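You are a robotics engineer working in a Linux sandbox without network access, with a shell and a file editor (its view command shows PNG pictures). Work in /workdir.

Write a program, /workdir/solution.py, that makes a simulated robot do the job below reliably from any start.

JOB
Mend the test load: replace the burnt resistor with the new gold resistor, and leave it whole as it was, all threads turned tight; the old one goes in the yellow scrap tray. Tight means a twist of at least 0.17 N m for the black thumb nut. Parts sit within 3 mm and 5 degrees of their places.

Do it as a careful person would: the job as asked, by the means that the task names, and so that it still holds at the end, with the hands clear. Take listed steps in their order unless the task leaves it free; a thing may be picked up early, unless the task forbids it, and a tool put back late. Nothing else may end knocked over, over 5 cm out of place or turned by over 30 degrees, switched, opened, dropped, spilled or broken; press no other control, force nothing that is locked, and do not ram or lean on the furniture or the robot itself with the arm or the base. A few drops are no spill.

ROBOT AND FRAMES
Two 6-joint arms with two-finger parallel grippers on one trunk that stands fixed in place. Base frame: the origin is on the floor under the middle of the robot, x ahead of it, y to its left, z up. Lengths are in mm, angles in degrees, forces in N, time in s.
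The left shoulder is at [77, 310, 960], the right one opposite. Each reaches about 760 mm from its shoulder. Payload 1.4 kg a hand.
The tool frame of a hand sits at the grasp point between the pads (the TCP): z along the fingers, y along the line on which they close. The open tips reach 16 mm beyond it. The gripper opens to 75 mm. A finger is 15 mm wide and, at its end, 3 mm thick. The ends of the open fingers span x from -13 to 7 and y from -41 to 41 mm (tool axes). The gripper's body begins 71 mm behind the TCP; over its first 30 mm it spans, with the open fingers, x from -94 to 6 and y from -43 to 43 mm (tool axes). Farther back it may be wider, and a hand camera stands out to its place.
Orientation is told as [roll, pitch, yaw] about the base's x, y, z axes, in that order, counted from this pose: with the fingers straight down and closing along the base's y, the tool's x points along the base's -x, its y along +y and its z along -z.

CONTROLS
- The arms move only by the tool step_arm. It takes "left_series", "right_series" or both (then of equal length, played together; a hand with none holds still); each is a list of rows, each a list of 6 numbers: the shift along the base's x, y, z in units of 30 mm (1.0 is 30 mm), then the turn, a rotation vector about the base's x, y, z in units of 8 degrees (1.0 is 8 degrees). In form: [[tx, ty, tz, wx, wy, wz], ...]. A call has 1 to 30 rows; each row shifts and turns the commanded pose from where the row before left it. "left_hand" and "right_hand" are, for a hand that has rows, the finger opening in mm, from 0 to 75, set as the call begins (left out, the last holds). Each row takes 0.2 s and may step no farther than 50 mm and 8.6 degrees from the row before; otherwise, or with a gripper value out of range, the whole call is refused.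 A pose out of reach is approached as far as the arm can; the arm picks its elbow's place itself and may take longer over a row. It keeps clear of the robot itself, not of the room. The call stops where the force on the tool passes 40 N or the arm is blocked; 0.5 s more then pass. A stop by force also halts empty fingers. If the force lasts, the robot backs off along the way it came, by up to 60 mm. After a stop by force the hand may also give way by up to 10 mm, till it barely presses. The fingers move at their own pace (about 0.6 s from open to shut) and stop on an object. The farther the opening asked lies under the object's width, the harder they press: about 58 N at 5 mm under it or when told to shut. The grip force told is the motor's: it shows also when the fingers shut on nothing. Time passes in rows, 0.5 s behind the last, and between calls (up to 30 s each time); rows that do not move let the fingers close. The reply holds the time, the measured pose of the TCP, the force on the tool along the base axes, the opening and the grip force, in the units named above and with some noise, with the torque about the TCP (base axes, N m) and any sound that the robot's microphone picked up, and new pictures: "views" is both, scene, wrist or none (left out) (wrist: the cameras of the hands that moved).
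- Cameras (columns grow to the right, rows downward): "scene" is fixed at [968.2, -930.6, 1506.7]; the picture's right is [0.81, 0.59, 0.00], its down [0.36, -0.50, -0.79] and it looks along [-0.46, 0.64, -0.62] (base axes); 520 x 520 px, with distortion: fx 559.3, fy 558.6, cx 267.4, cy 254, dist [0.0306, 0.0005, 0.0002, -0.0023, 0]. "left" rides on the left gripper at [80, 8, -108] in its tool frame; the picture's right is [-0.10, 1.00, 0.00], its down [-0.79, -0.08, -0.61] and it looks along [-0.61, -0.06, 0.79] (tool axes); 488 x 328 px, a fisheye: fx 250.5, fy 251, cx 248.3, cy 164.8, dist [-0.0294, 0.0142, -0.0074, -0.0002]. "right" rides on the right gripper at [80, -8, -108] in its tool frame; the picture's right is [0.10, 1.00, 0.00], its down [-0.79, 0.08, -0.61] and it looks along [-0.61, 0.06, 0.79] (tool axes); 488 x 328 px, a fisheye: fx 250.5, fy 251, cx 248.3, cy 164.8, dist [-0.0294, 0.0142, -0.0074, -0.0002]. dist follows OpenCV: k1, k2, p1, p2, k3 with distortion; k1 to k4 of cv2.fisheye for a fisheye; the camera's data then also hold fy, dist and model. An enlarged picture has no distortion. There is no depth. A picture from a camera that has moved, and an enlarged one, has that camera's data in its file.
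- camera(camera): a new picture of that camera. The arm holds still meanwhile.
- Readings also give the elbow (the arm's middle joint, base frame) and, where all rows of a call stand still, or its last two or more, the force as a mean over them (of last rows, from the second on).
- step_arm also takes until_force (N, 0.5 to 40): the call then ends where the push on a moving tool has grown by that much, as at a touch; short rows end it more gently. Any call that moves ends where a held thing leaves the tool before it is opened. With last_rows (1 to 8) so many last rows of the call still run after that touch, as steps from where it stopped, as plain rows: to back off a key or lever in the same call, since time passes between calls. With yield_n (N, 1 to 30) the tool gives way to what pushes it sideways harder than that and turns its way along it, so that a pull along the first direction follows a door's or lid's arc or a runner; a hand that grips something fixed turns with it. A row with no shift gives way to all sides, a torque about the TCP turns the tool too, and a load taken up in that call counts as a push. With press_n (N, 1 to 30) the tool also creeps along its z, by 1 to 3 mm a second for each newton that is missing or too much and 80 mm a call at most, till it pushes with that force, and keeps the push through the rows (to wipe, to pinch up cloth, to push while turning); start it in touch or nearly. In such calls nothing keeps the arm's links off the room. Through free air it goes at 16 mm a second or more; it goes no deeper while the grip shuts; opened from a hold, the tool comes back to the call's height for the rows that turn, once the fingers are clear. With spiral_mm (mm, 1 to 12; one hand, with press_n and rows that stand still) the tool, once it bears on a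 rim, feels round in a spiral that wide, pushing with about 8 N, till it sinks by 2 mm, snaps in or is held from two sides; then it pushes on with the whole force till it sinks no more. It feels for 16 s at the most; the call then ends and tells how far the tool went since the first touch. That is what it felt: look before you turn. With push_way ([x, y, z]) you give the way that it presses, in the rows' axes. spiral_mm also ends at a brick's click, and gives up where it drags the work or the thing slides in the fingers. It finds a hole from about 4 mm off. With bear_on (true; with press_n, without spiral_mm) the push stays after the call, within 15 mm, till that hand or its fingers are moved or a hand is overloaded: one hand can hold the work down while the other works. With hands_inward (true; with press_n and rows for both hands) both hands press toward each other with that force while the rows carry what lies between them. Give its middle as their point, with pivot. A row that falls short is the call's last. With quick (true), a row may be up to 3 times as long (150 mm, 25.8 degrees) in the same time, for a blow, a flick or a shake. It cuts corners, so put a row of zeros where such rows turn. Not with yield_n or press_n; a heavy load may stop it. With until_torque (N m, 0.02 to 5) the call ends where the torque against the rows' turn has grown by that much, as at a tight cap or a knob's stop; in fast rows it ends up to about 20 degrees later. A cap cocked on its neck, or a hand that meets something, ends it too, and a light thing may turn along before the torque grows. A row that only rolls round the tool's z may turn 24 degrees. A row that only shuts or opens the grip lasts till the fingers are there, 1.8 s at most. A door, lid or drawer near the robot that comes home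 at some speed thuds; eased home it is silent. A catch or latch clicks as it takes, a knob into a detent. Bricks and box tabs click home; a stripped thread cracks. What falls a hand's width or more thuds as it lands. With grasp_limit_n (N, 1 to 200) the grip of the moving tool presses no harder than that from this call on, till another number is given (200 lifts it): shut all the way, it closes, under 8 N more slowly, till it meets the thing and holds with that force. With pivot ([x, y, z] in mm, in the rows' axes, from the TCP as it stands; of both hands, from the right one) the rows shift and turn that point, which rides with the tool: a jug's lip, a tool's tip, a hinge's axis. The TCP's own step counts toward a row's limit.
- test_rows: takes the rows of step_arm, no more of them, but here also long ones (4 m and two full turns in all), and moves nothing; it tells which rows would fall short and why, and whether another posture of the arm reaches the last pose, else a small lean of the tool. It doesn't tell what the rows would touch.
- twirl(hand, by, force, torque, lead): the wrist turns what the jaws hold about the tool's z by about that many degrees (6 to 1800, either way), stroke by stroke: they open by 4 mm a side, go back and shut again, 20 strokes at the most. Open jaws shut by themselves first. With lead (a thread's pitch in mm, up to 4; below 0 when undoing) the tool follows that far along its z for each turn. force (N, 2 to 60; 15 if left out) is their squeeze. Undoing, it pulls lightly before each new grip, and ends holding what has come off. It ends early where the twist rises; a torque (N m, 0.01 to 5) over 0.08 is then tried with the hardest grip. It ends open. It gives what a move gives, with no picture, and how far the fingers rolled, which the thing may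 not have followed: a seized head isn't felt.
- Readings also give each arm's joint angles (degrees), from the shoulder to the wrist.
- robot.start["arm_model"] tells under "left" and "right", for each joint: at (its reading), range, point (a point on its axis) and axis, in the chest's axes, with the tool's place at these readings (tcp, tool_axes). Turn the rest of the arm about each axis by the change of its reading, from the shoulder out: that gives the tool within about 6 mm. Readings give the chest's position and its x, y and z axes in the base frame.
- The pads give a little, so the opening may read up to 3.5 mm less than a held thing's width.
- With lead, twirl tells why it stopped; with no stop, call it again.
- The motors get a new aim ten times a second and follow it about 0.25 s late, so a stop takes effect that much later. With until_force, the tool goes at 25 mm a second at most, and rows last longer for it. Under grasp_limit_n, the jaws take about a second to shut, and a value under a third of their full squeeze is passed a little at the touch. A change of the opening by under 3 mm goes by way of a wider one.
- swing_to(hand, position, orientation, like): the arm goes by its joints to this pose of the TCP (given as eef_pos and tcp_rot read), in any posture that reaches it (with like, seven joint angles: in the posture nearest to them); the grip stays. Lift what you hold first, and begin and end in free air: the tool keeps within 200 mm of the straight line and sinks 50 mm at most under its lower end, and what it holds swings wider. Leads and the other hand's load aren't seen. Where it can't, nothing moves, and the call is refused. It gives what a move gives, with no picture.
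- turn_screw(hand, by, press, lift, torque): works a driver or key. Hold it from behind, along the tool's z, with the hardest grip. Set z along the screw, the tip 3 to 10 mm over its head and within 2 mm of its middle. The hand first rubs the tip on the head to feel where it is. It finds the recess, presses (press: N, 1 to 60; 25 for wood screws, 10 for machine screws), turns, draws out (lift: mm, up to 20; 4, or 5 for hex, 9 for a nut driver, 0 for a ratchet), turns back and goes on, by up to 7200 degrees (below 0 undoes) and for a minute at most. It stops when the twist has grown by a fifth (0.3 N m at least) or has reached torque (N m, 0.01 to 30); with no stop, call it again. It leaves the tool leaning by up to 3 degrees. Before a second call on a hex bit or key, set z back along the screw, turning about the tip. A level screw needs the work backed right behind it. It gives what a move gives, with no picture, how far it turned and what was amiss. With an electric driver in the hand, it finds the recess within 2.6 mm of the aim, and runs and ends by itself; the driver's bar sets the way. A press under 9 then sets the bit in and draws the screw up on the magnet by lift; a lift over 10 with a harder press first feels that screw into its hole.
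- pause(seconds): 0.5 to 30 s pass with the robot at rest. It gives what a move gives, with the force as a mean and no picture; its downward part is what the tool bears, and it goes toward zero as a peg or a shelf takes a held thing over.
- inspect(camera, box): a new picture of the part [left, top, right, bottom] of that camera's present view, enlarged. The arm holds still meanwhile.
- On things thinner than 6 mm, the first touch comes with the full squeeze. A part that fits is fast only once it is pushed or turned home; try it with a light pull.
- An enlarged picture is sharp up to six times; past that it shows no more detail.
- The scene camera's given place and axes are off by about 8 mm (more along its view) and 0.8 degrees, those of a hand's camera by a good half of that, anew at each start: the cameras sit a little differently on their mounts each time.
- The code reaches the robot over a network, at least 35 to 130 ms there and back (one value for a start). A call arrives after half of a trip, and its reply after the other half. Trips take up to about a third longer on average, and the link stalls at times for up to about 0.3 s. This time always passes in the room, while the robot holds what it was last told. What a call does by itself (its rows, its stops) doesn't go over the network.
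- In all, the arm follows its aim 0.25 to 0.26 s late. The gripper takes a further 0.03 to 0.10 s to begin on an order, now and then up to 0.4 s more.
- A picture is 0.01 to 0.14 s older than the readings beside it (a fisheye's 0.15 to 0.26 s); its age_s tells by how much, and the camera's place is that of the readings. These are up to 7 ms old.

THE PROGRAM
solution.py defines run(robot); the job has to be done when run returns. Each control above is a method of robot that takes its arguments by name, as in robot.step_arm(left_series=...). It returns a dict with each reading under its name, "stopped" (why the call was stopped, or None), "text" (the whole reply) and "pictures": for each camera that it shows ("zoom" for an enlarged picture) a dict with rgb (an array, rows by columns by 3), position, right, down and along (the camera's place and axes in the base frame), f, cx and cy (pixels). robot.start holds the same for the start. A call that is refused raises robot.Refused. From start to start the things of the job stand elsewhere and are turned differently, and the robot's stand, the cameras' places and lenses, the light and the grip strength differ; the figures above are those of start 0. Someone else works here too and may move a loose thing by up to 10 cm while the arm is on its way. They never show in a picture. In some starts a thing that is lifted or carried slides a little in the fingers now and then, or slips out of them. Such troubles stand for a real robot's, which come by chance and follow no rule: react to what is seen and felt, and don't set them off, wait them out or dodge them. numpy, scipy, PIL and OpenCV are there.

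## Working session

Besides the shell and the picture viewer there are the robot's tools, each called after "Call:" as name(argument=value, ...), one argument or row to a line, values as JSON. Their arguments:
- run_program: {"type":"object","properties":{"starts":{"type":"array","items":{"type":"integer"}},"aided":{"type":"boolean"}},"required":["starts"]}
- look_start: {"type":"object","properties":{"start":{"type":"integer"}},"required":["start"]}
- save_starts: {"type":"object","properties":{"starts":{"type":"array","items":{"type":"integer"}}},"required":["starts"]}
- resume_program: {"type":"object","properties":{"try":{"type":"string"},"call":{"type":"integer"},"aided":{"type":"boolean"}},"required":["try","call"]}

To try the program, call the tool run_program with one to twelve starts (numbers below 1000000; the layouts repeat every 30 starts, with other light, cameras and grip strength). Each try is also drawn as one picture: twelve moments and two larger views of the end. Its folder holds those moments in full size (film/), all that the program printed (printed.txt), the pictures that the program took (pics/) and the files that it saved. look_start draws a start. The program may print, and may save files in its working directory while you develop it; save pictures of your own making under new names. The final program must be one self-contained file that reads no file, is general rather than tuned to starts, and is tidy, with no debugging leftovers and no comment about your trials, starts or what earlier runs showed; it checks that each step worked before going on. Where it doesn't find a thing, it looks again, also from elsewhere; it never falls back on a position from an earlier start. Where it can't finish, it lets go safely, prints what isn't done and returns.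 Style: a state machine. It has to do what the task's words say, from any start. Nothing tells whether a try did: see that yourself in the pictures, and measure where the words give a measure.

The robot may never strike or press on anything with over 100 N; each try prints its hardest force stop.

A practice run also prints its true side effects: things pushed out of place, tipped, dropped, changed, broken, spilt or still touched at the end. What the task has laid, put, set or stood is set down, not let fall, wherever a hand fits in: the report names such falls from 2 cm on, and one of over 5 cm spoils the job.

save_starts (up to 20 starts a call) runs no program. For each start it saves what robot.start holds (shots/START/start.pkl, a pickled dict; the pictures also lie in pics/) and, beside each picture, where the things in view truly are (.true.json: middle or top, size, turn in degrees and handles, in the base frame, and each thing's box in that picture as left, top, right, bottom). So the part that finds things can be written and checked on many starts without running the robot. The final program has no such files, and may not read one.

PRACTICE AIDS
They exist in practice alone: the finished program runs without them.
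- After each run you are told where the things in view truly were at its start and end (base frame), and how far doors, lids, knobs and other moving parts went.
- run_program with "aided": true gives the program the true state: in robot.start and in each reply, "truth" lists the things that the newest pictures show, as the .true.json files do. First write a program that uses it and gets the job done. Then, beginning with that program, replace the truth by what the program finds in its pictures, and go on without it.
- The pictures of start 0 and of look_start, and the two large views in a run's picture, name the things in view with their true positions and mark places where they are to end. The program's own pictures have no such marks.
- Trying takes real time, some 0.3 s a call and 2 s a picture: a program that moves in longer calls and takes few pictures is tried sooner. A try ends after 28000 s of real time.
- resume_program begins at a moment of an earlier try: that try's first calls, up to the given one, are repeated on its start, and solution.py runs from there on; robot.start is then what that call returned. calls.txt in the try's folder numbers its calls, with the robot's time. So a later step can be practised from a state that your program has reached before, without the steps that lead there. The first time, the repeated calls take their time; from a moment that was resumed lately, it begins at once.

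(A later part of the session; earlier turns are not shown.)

View /workdir/runs/022_start129/film.png

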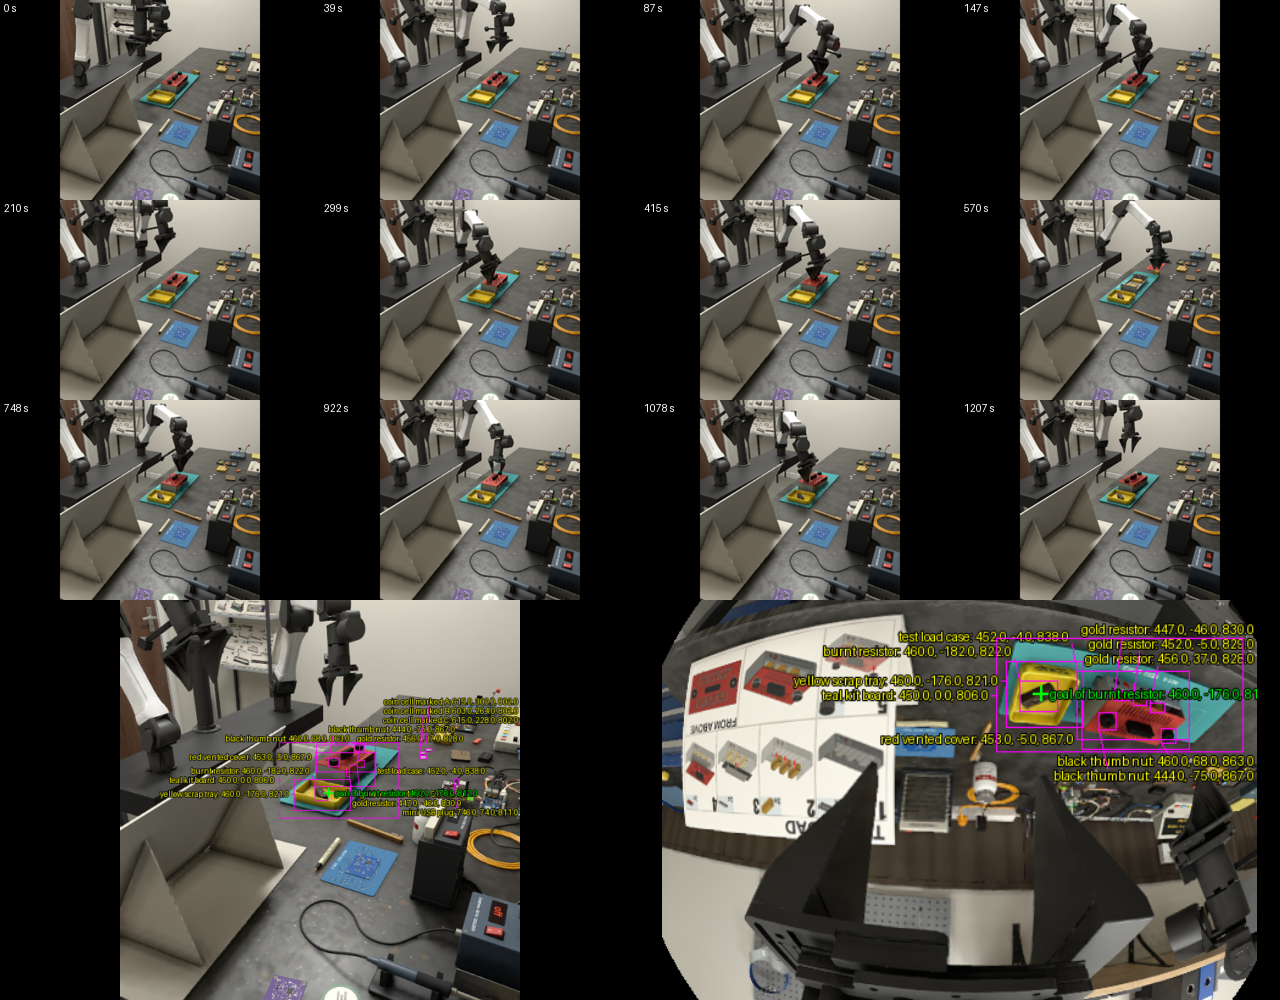

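```bash
cd /workdir; cat src/i_job.py
```

```text
# ------------------------------------------------------------------ the job

Step = namedtuple("Step", "words state part", defaults=[None])

RIGHT_REST = np.array([240.0, -310.0, 1100.0])    # in the base frame
CASE_LOOKOUTS = ((330, 130), (330, -20), (420, 60), (260, 250), (260, -100))    # in the base frame
NUDGES = ((0, 0), (1.5, 0), (-1.5, 0), (0, 1), (0, -1), (3, 0), (-3, 0))    # along and across the camera's view
LIGHT_GRIP, FIRM_GRIP, HARD_GRIP = 14, 40, 60
TIGHT = 0.17
TRIES = 10


class Job:
    """The state machine. Each state is a method that returns the next; each step of the agenda names its first."""

    def __init__(self, robot):
        self.arm, self.right = Arm(robot, "left"), Arm(robot, "right")
        self.mishaps = Setback, robot.Refused, ValueError, cv2.error
        self.bench = bench = Bench(self.arm)
        self.agenda = [Step("move the right hand out of the way", self.make_room),
                       Step("find the case", self.find_case),
                       Step("calibrate hand and camera", self.calibrate),
                       Step("find the scrap tray", self.find_tray),
                       Step("find the new resistor and lay it face up", self.lay_face_up, bench.spare),
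                       *(Step(f"take off the {part.name}", self.take_out, part) for part in (*bench.nuts, bench.cover)),
                       Step("find the burnt resistor", self.find_burnt),
                       Step("take out the heat sink", self.take_out, bench.sink),
                       Step("read the labels", self.read_labels),
                       Step("put the burnt resistor in the scrap tray", self.scrap, bench.burnt),
                       *(Step(f"fit the {part.name}", self.put_in, part)
                         for part in (bench.spare, bench.sink, bench.cover, *bench.nuts)),
                       Step("take the hand clear", self.withdraw)]
        self.tries = 0
        self.goals = self.goal = self.way = self.swing = None

    @property
    def part(self):
        return self.agenda[0].part

    @property
    def poised(self):
        """The tool pose from which the fingers come down on the part."""
        return pose(self.way.retreat) @ self.part.place @ inverse(self.way.hold)

    def nudged(self, place):
        """A pose, and then others a little beside it."""
        turn = rot([0, 0, hand_angles(self.arm.tool)[0]])
        return [pose(turn @ [*nudge, 0]) @ place for nudge in NUDGES]

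    def run(self):
        state = self.begin
        while state:
            try:
                state = state()
            except self.mishaps as mishap:
                print(f"Could not {self.agenda[0].words}: {mishap}")
                self.tries += 1
                state = self.recover if self.tries <= TRIES else self.give_up

    def begin(self):
        """Starts the present step, or starts it anew."""
        self.tries += 1 / 4
        return self.agenda[0].state if self.tries <= TRIES else self.give_up

    def finish(self):
        del self.agenda[0]
        self.tries, self.goal = 0, None
        return self.begin if self.agenda else None

    # ---- getting ready

    def make_room(self):
        """Lifts the right hand over all that stands on the bench and draws it back, unless it hangs low and far off."""
        right = self.right
        if length(right.point - RIGHT_REST) > 50 and (right.point[1] > -285 or right.point[2] > 950):
            right.go(right.above(right.tool, RIGHT_REST[2] - right.point[2]), hand_at(RIGHT_REST, 0, 30))
        return self.finish

    def find_case(self):
        """Finds the red cover and sets the work frame by it."""
        arm, calibration = self.arm, self.arm.calibration
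        height = apply(self.arm.chain.tool, GRIP_POINT)[2]
        spots = [np.array([x, y, height]) for x, y in CASE_LOOKOUTS]
        for _ in range(2 * len(spots)):
            if not spots:
                break
            spot = spots.pop(0)
            arm.go(arm.over(spot, -arm.bearing(spot)), opening=0)
            view = arm.look()
            red = is_red(*cv2.GaussianBlur(view.image, (0, 0), .8).transpose(2, 0, 1)[:3])
            for patch in patches(cv2.morphologyEx(red.astype(np.uint8), cv2.MORPH_CLOSE, None))[:1]:
                middle, size, yaw = outline_of(view.on_plane(patch[:, ::-1], view.eye[2] - 300), COVER)
                scale = np.ptp(COVER.corners[:, 1]) / max(size[1], 1)
                guess = flat(*(view.eye + (np.r_[middle, view.eye[2] - 300] - view.eye) * scale), yaw)
                fit = view.fit(COVER, guess, [20, 20, 30, 6, 6, 6], reach=12)
                fit = view.fit(COVER, fit.pose, [20, 20, 30, 6, 6, 6], search=10, reach=3)
                if fit.support > .75 and fit.count > 220:
                    calibration.origin = inverse(flat(*(fit.pose[:3, 3] - COVER_SEAT * UP), heading(fit.pose)))
                    calibration.learn(calibration.place(view), fit._replace(pose=calibration.origin @ fit.pose),
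                                      self.bench.cover.seat)
                    return self.finish
                if len(patch) > 400 and .5 < scale < 2 and length(guess[:2, 3] - [70, 0] - spot[:2]) > 60:
                    spots.insert(0, np.r_[guess[:2, 3] - [70, 0], height])
        raise Setback("no red cover is to be seen")

    def calibrate(self):
        """Looks at the case from several sides, and at the fingertips against the bare board."""
        arm, calibration = self.arm, self.arm.calibration
        for point, turn in (((-20, 40, 170), 15), ((-10, 60, 135), -45), ((-30, -20, 135), 40)):
            arm.go(arm.over(np.array(point, float), turn), opening=60)
            self.bench.sight_case(16)
        tips = fingertip_shape(60)
        for point in ((-50, 160, 70), (-50, 200, 70), (-10, 150, 70), (-10, 200, 70)):
            arm.go(raised(arm.tool, max(120 - arm.point[2], 0)), *(raised(arm.over(np.array(point, float)), h) for h in (50, 0)))
            view = arm.look_at(apply(arm.tool, tips.corners), 20)
            view.camera, view.tool, view.hand = calibration.nominal_mount, np.eye(4), Shape([])
            fit = best(view.fit(tips, pose(depth * unit(GRIP_POINT - view.eye)), [8, 8, 8, .4, .4, .4], search=14)
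                       for depth in range(-18, 19, 6))
            if fit.support > .7:
                calibration.camera_shift = GRIP_POINT - apply(fit.pose, GRIP_POINT)
                calibration.update()
                arm.go(raised(arm.tool, 60), arm.over(np.array([-40.0, 40, 135])))
                self.bench.sight_case(12)
                return self.finish
        raise Setback("the fingertips do not show clearly")

    def find_tray(self):
        self.bench.find(self.bench.tray, (-20, -130))
        return self.finish

    def find_burnt(self):
        self.bench.look_down_on((-10, 0), 130, square=True)
        self.bench.read_sockets()
        return self.finish

    def read_labels(self):
        self.bench.look_down_on((10, 0), 110, square=True)
        self.bench.read_label()
        return self.finish

    # ---- what is to be done with a part

    def lay_face_up(self):
        """Rolls the resistor over if it lies on a side. That takes room, and so comes before all other parts."""
        part, bench = self.part, self.bench
        bench.locate(part)
        return self.finish if tilt(part.place) < 45 else self.plan_parking

    def take_out(self):
        part, bench = self.part, self.bench
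        bench.locate(part)
        if self.goal is not None and length((part.place - self.goal)[:3, 3]) < 30 and tilt(part.place) < 10:
            return self.finish
        return self.unscrew if part.shape is NUT and part.seated else self.plan_parking

    def scrap(self):
        part, bench = self.part, self.bench
        bench.locate(part)
        if not part.seated:
            bench.locate(bench.tray)
            if bench.is_in_tray(part.place) and (length(part.tipping(part.place)) < 15 or self.tries > 3):
                return self.finish
        self.goals = bench.tray_places()
        self.way, _ = bench.choose(part, bench.ways_to_hold(part), self.goals)
        return self.approach if self.way else self.plan_parking

    def put_in(self):
        part, bench = self.part, self.bench
        bench.locate(part)
        turns = range(0, 360, 15) if part.shape is NUT else [0]
        self.goals = [Goal(0, part.seat @ flat(0, 0, 0, turn)) for turn in turns]
        if part.seated and (part is not bench.spare or self.arm.snapped):
            return self.run_down if part.shape is NUT else self.finish
        if part.small and tilt(part.place) > 20:
            return self.plan_parking
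        leans = [Swing(bench, part).lean] if part.shape is NUT else [lean for lean in LEANS if lean > 0]
        ways = [way for way in bench.ways_to_hold(part, leans) if way.grip.opening == part.grips[0].opening and way.cost < 50]
        self.way, _ = bench.choose(part, ways, self.goals)
        return self.approach if self.way else self.plan_parking

    # ---- picking and placing

    def plan_parking(self):
        part, bench = self.part, self.bench
        self.goals = bench.parking(part)
        self.way, _ = bench.choose(part, bench.ways_to_hold(part), self.goals)
        if not self.way:
            raise Setback(f"there is no way to take hold of the {part.name}")
        return self.approach

    def approach(self):
        """Brings the open fingers over the part, and looks whether it still lies as planned."""
        part, bench = self.part, self.bench
        planned = part.place = self.way.place
        part.tried_holds.append(planned @ inverse(self.way.hold))
        for near in (False, True):
            if near:
                self.arm.go(raised(self.poised, 6), step=12)
                self.arm.settle(self.poised, 3)
            else:
                bench.travel(raised(self.poised, 50 - length(self.way.retreat)), self.way.grip.opening)
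            if part.seated:
                bench.sight_case()
            else:
                bench.see(part, 8)
            if max(misfit(part.shape, planned, part.place)) > 10:
                return self.begin
        return self.press_home if part is bench.spare and part.seated else self.grasp

    def grasp(self):
        part, arm = self.part, self.arm
        arm.settle(self.poised)
        if not arm.feel(-length(self.way.retreat), 7, 3, unit(self.way.retreat)):
            raise Setback("the fingers met something")
        arm.shut(FIRM_GRIP)
        part.hold = inverse(arm.tool) @ about(arm.point, self.way.grip.skew * UP) @ part.place
        self.check_hold()
        return self.lift

    def lift(self):
        """Draws the part straight up, without forcing it."""
        part, arm = self.part, self.arm
        height, snapped = part.entry * part.seated + 8, part.seated and part.shape in (RESISTOR, BURNT)
        if not (self.comes_free(height, 12) if snapped else arm.feel(height, 4, 7)):
            raise Setback(f"the {part.name} does not come up")
        part.seated = False
        arm.go(raised(arm.tool, 12), step=6)
        return self.carry

    def comes_free(self, height, give):
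        """Draws the held part up, and looks whether it has left the case behind."""
        before = self.bench.height_over_case()
        self.arm.feel(height, 3, give)
        return self.bench.height_over_case() - before > 2.2

    def check_hold(self):
        if abs(self.arm.width - self.way.grip.width) > 4:
            raise Setback(f"the fingers do not hold the {self.part.name}")

    def carry(self):
        part, bench = self.part, self.bench
        self.check_hold()
        if part is bench.burnt:
            bench.locate(bench.tray)
            self.goals = bench.tray_places()
        else:
            with suppress(Setback):
                bench.see(part)
        ways = [self.way._replace(hold=part.hold)]
        _, self.goal = bench.choose(part, ways, self.goals)
        if self.goal is None:
            _, self.goal = bench.choose(part, ways, bench.parking(part))
        if self.goal is None:
            raise Setback(f"there is no place to put the {part.name}")
        to_seat = part.seat is not None and length((self.goal - part.seat)[:3, 3]) < 1
        if to_seat and part.shape is NUT:
            return self.start_thread
        bench.travel(raised(self.goal, part.entry + 20 if to_seat else 30) @ inverse(part.hold))
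        self.check_hold()
        return self.insert if to_seat else self.set_down

    def set_down(self):
        """Lowers the part till it rests."""
        part, bench, arm = self.part, self.bench, self.arm
        if bench.is_in_tray(self.goal):
            before = bench.tray.place
            bench.see(bench.tray, 8)
            self.goal = bench.tray.place @ inverse(before) @ self.goal
        else:
            with suppress(Setback):
                bench.see(part)
        tool = self.goal @ inverse(part.hold)
        part.tried_places.append(self.goal)
        arm.go(raised(tool, 28), step=8)
        if not arm.feel(tool[2, 3] + 11 - arm.tool[2, 3], 9, 4.5):
            raise Setback("something lies in the way")
        if arm.feel(-25, 2.5, 2.5):
            raise Setback("there is no ground under the part")
        return self.let_go

    def align(self, target):
        """Brings the held part to a pose over the case, looking at both."""
        part, bench = self.part, self.bench
        for attempt in range(7):
            self.check_hold()
            bench.sight_case()
            bench.see(part)
            if part.shape is NUT:
                target = pose(target[:3, 3], rot([0, 0, heading(part.place)]))
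            sideways, upward = misfit(part.shape, part.place, target)
            if attempt and sideways < .65 + .15 * attempt and upward < 2.5:
                return
            self.arm.settle(raised(target, 2 * (upward > 8)) @ inverse(part.hold), .55)
        raise Setback(f"the {part.name} does not come into line")

    def insert(self):
        """Lowers the part into its seat; where it catches, tries a little to the side."""
        part, arm = self.part, self.arm
        snaps = part is self.bench.spare
        for attempt, target in enumerate(self.nudged(raised(self.goal, part.entry + 4))):
            self.align(target)
            above = arm.tool
            arm.feel(-part.entry - 20, 2.5, 3)
            gap = self.bench.where(part)[2, 3] - self.goal[2, 3]
            if (arm.snapped or gap < 1.2 + attempt / 4) if snaps else gap < 2.8:
                part.seated = snaps
                return self.let_go
            arm.relax()
            arm.feel(above[2, 3] - arm.tool[2, 3], 4, 7)
        raise Setback(f"the {part.name} does not go in")

    def let_go(self):
        """Opens the fingers. A resistor in its socket is let go under the push, as easing that may pull it out."""
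        part, arm = self.part, self.arm
        if not part.seated:
            arm.relax()
        held = self.bench.where(part)
        lying = raised(part.levelled(held), part.bottom(held) - part.bottom(part.levelled(held)))
        part.place, part.hold, part.looks = part.seat if part.seated else lying, None, []
        part.tried_places.append(lying)
        arm.open(self.way.grip.opening)
        arm.go(raised(arm.tool, 30), step=10)
        return self.begin

    def press_home(self):
        """Presses on the resistor with shut fingers till its socket snaps; if it doesn't, the resistor is set in anew."""
        arm, above = self.arm, self.poised
        arm.shut(FIRM_GRIP)
        arm.settle(above)
        arm.feel(-22, 2, 9)
        arm.go(above, step=4)
        if arm.snapped:
            return self.begin
        arm.open(self.way.grip.opening)
        return self.grasp

    # ---- the nuts

    def unscrew(self):
        """Turns the nut, stroke by stroke, till it lifts off."""
        nut, swing = self.part, Swing(self.bench, self.part)
        self.goals, ends = self.bench.parking(nut), (swing.low, swing.high)
        swing.measure(*ends, nut.rise + 6, swing.grip.opening)
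        if nut.rise:
            nut.rise = swing.rise_seen()
        self.arm.go(swing.at(swing.low, nut.rise), step=4)
        needed = swing.strokes(THREAD_LENGTH - nut.rise + .15)
        for count in range(needed + swing.strokes(2)):
            swing.stroke(*ends, LIGHT_GRIP if count else HARD_GRIP)
            if count >= needed and self.takes_off(swing):
                return self.carry
            swing.back(*ends, count % 4 == 0)
        raise Setback("the nut does not come off")

    def takes_off(self, swing):
        """Tries the nut with a light pull, and keeps it if it leaves the stud."""
        nut, arm = self.part, self.arm
        start, hold = arm.tool, inverse(arm.tool) @ flat(*self.bench.where(nut)[:3, 3], heading(arm.tool) + 90)
        arm.shut(FIRM_GRIP)
        if not self.comes_free(8, 4):
            arm.go(start, step=3)
            return False
        self.way, nut.hold, nut.seated, nut.rise = Way(0, swing.grip, hold), hold, False, THREAD_LENGTH
        arm.go(raised(arm.tool, 6), step=6)
        return True

    def start_thread(self):
        """Sets the nut on its stud, gives it a first turn and tries whether it holds."""
        nut, arm, bench = self.part, self.arm, self.bench
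        swing = Swing(bench, nut, [round(hand_angles(inverse(nut.hold))[1])])
        if swing.span < LEAST_SWING:
            self.goals = bench.parking(nut)
            return self.carry
        top = THREAD_LENGTH + 6
        bench.travel(swing.at(swing.high, top + 14))
        bench.sight_stud(nut)
        swing.measure(swing.high, swing.low, top + 5)
        for target in self.nudged(raised(nut.seat, top)):
            self.align(target)
            swing.sight(swing.high)
            swing.hand = inverse(flat(*(nut.seat[:3, 3] + top * UP), swing.high)) @ raised(arm.tool, top + NUT_SEAT - nut.place[2, 3])
            arm.feel(-top, 1.5, 2)
            nut.rise = THREAD_LENGTH - swing.advance
            arm.play(swing.arc(swing.high, swing.low, (THREAD_LENGTH - 2, nut.rise - 2), 8))
            arm.relax()
            if not self.takes_off(swing):
                return self.let_go
            arm.go(swing.at(swing.low, top + 5), swing.at(swing.high, top + 5))
        raise Setback("the thread does not take")

    def run_down(self):
        """Turns the nut down in long strokes, to just short of its seat."""
        nut, arm = self.part, self.arm
        self.swing = swing = Swing(self.bench, nut)
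        ends = swing.high, swing.low
        swing.measure(*ends, nut.rise + 6, swing.grip.opening)
        arm.go(swing.at(swing.high, nut.rise), step=4)
        for count in range(swing.strokes(nut.rise - .1)):
            swing.stroke(*ends, LIGHT_GRIP)
            swing.back(*ends, count % 4 == 0)
        rise = swing.rise_seen()
        if rise < 3.5:
            return self.tighten
        nut.rise = rise - 2
        arm.go(swing.at(swing.high, rise), step=4)
        if self.takes_off(swing):
            return self.carry
        raise Setback("the nut does not go down")

    def tighten(self):
        """Turns the nut on in small steps till the twist, less the joints' friction, is twice well over what is asked."""
        arm, swing = self.arm, self.swing
        self.part.rise, friction, tight = 0.0, [], 0
        for _ in range(swing.strokes(3.5)):
            yaw, twist = swing.high - 6, 0.0
            arm.play([swing.at(swing.high, 0), swing.at(yaw, 0)])
            friction.append(max(swing.twist(), .05))
            arm.shut(HARD_GRIP)
            while yaw > swing.low:
                yaw = max(yaw - (5 if twist > TIGHT / 2 or yaw > swing.high - 12 else 12), swing.low)
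                arm.play([swing.at(yaw, 0)])
                twist = swing.twist() - np.mean(friction)
                tight = tight + 1 if twist > 1.6 * TIGHT else 0
                if tight == 2:
                    arm.relax()
                    arm.open(swing.grip.opening)
                    arm.go(raised(arm.tool, 40), step=10)
                    return self.finish
            swing.back(swing.high, swing.low, True)
        raise Setback("the nut does not get tight")

    # ---- ends and setbacks

    def withdraw(self):
        self.bench.look_down_on((-20, 0), 190)
        print("The test load is mended.")
        return self.finish

    def recover(self):
        """Goes on with a part that is still held and free; else lets go, backs off and starts the step anew."""
        part, arm = self.part, self.arm
        arm.relax()
        if part and part.hold is not None:
            on_stud = part.shape is NUT and length((self.bench.where(part) - part.seat)[:3, 3]) < part.entry + 1
            if abs(arm.width - self.way.grip.width) <= 4 and not on_stud and arm.feel(part.entry + 8, 4, 7):
                part.seated = False
                return self.carry
            arm.relax()
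            part.place, part.hold = self.bench.where(part), None
        if part and not part.seated:
            part.lost = True
        if arm.squeeze > 3:
            arm.open(min(arm.width + 14, 75))
        arm.go(arm.above(arm.tool, min(130 - arm.point[2], 50)), step=10)
        return self.begin

    def give_up(self):
        """Sets down what is held, takes the hand clear and tells what is left undone."""
        part, arm = self.part, self.arm
        if part and part.hold is not None:
            with suppress(*self.mishaps):
                _, goal = self.bench.choose(part, [self.way._replace(hold=part.hold)], self.bench.parking(part))
                if goal is not None:
                    self.bench.travel(raised(goal, 15) @ inverse(part.hold))
            with suppress(*self.mishaps):
                arm.feel(-arm.point[2], 3, 3)
        for move in (arm.relax, lambda: arm.open(min(arm.width + 14, 75)), lambda: arm.go(arm.above(arm.tool, 60), step=10)):
            with suppress(*self.mishaps):
                move()
        print("Not done: " + "; ".join(step.words for step in self.agenda))


def run(robot):
    Job(robot).run()
```

```bash
cd /workdir; cat src/f_arm.py; wc -l runs/022_start129/calls.txt; head -5 runs/022_start129/calls.txt | cut -c1-300
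```

```text
# ------------------------------------------------------------------ moving and looking

JOINT_DRAG = np.array([0.17, 0.17, 0.25, 0.4, 0.35, 0.35])    # how far friction lets each joint trail its command


class Arm:
    """One arm with its gripper and camera. Poses are in the work frame."""

    def __init__(self, robot, side):
        self.robot, self.side = robot, side
        self.calibration = Calibration(robot.start, side)
        self.chain = self.calibration.chain
        self.lens = View(robot.start["pictures"][side], 0)
        self.lead, self.sounds = np.zeros(6), []
        self.note(robot.start)
        self.aim, self.command = self.joints, self.chain.place(self.joints)

    def note(self, reply):
        side = self.side
        told = np.array(reply[side + "_joint angles"], float)[MOVING_JOINTS]
        exact = self.chain.solve(read_pose(reply, side), told)
        self.joints = told if exact is None else exact
        self.width, self.squeeze = reply[side + "_width"], reply[side + "_grip_force"]
        self.force, self.moment = np.array(reply[side + "_wrist_force"]), np.array(reply[side + "_moment"])
        self.listen(reply)

    def listen(self, reply):
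        self.sounds += re.findall("snap|pop", str(reply.get("heard")))
        return reply

    def adopt(self, share=1.0):
        """Takes it that the command is off by this share of what the arm has missed its aim."""
        self.aim = self.aim + share * (self.joints - self.aim)
        self.command = self.chain.place(self.aim + self.lead)

    @property
    def tool(self):
        return self.calibration.tool(self.joints)

    @property
    def point(self):
        return apply(self.tool, GRIP_POINT)

    @property
    def foot(self):
        """A point on the axis round which the whole arm swings."""
        return apply(self.calibration.origin, self.chain.points[0])

    def bearing(self, point):
        x, y, _ = (point - self.foot).T
        return np.degrees(np.arctan2(y, x))

    @property
    def snapped(self):
        """Whether the last thing heard of the sockets was a snap."""
        return self.sounds[-1:] == ["snap"]

    def margin(self, target):
        return self.chain.margin(self.calibration.joints_for(target))

    def above(self, tool, height):
        """A pose that is higher by so much, and leans more if the arm would not reach it else."""
        if height < 1:
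            return tool
        point, (yaw, lean, roll) = apply(tool, GRIP_POINT) + height * UP, hand_angles(tool)
        return max((hand_at(point, yaw, lean + more, roll) for more in range(0, 31, 6)),
                   key=lambda target: min(self.margin(target), 0))

    def over(self, point, turn=0.0):
        """A pose to look from: at the point or as near to it as the arm gets, leaning no more than it must."""
        back = unit((self.foot - point) * [1, 1, 0])
        return self.first_in_reach(hand_at(point + short * back, self.bearing(point) + turn, lean)
                                   for short, lean in product(range(0, 400, 25), (8, 16, 24)))

    def facing(self, point, turn, lean):
        """A pose to look at a point from one side; from farther off and less from the side if the arm must."""
        return self.first_in_reach(
            flat(*point, self.bearing(point) + turn * (1 - short / 400)) @ pose([-short, 0, 0])
            @ hand_at(np.zeros(3), 0, lean + more) @ pose([0, 0, -125])
            for short, more in product(range(0, 400, 20), (0, 8, 16, -8)))

    def first_in_reach(self, poses):
        for target in poses:
            if self.margin(target) >= 0:
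                return target
        raise Setback("no place to look from is in reach")

    def joints_at(self, target, near):
        joints = self.calibration.joints_for(target, near)
        if self.chain.margin(joints, 0) < -2:
            raise Setback("a pose on the way is out of reach")
        return joints

    def drive(self, plan, opening=None, **options):
        """Runs through joint angles, one set a row. Each joint is led by its drag."""
        aim, lead, command, rows = self.aim, self.lead, self.command, []
        for joints in plan:
            aim, lead = joints, np.clip(lead + 4 * (joints - aim), -JOINT_DRAG, JOINT_DRAG)
            change = difference(command, self.chain.place(aim + lead))
            count = int(max(length(change[:3]) / 48, length(change[3:]) / 8.2) / (3 if "quick" in options else 1)) + 1
            step = np.r_[(change[:3] / count).round(1), (change[3:] / count).round(2)]
            command = moved(command, count * step)
            rows += [(step / np.repeat([30, 8], 3)).tolist()] * count
        if opening is not None:
            options[self.side + "_hand"] = float(opening)
        for first in range(0, len(rows), 30):
            reply = self.robot.step_arm(**{self.side + "_series": rows[first:first + 30]}, **options)
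            self.note(reply)
            if reply["stopped"]:
                self.lead = np.zeros(6)
                self.adopt()
                raise Setback("the arm was stopped: " + reply["stopped"])
        self.aim, self.lead, self.command = aim, lead, command

    def play(self, path, opening=None, wait=0, **options):
        """Runs through poses, one a row, after some rows at rest."""
        plan = [self.aim] * (wait + 1)
        for target in path:
            plan.append(self.joints_at(target, plan[-1]))
        self.drive(plan[1:], opening, **options)

    def path(self, start, end, step, turn=6.5):
        """Poses from start to end, in steps of so many mm and degrees; the wrist turns the way that it can.

        They lie on a straight line, unless that leaves the arm's reach.
        """
        ends = []
        for tool in (start, end):
            point, angles = apply(tool, GRIP_POINT), hand_angles(tool)
            angles[0] = self.bearing(point) + wrap(angles[0] - self.bearing(point))
            ends.append(np.r_[point, angles])
        change = ends[1] - ends[0]
        count = int(max(length(change[:3]) / step, np.abs(change[3:]).sum() / turn)) + 1
        straight = [hand_at(p[:3], *p[3:]) for p in np.linspace(*ends, count + 1)[1:]]
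        if all(self.margin(tool) > -12 for tool in straight[1:-1:2]):
            return straight
        return [self.calibration.tool(joints)
                for joints in np.linspace(self.joints_at(start, None), self.joints_at(end, None), count + 1)[1:]]

    def go(self, *targets, step=30.0, **options):
        """Moves through free air."""
        stops = [self.calibration.tool(self.aim), *targets]
        legs = [self.path(a, b, step) for a, b in zip(stops, stops[1:]) if length(difference(a, b)) > .01]
        self.play([tool for leg in legs for tool in leg + leg[-1:]], **options)
        if length(self.point - apply(targets[-1], GRIP_POINT)) > 12:
            self.adopt()
            raise Setback("the arm did not get where it was sent")

    def settle(self, target, tolerance=.8):
        """Comes down to a pose, again and again till friction lets it end there.

        Each joint arrives from one side, so that its play always lies the same way.
        """
        joints = self.joints_at(target, self.aim)
        run_up = self.joints_at(raised(target, 5), joints) - joints
        run_up += np.where(run_up < -.03, -.5, .5)
        for attempt in range(7):
            self.drive([joints + share * run_up for share in (1, 1, .7, .4, .15, 0)])
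            miss = length((self.point - apply(target, GRIP_POINT)) * [1, 1, .4])
            self.adopt(.3 if miss < 2 else .7)
            if miss < tolerance + .1 * attempt:
                return

    def feel(self, height, step, give, up=UP):
        """Moves straight up or down and tells whether it got there. It stops where it trails by give, or at a snap."""
        start, before, heard = self.calibration.tool(self.aim), self.point, len(self.sounds)
        way, distance = np.sign(height) * up, abs(height)
        for part in np.linspace(0, distance, int(distance / step) + 2)[1:]:
            self.play([pose((part - min(step, distance) * rest) * way) @ start for rest in (.3, 0)])
            if part - (self.point - before) @ way > give or (height < 0 and "snap" in self.sounds[heard:]):
                return False
        return True

    def relax(self):
        """Takes the push off whatever the hand touches."""
        self.aim, self.lead = self.joints, np.zeros(6)
        self.drive([self.aim] * 2)

    def shut(self, force):
        self.play([], 0, wait=6, grasp_limit_n=force)

    def open(self, width):
        for _ in range(3):
            self.play([], width, wait=2)
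            if abs(self.width - width) < 2:
                return

    def view(self, picture):
        view = View(picture, self.width)
        exact = self.chain.solve(view.reading @ inverse(self.calibration.nominal_mount), self.joints)
        view.joints = self.joints if exact is None else exact
        return self.calibration.place(view)

    def look(self):
        """The camera's whole picture."""
        return self.view(self.listen(self.robot.camera(camera=self.side))["pictures"][self.side])

    def look_at(self, points, border=8.0):
        """An enlarged picture of what lies within border of these points."""
        self.lens.joints = self.joints
        lens = self.calibration.place(self.lens)
        size = np.array(lens.image.shape[1::-1])
        pixels = np.clip(lens.project(points), 0, size)
        half = np.minimum(np.maximum(np.ptp(pixels, axis=0) / 2 + border * lens.scale(points.mean(0)), 36), size / 2)
        middle = np.clip((pixels.min(0) + pixels.max(0)) / 2, half, size - half)
        box = [int(value) for value in np.r_[middle - half, middle + half]]
        return self.view(self.listen(self.robot.inspect(camera=self.side, box=box))["pictures"]["zoom"])


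773 runs/022_start129/calls.txt
1 3.2 s step_arm
2 4.6 s step_arm
3 4.6 s camera
4 7.0 s step_arm
5 7.0 s inspect
```

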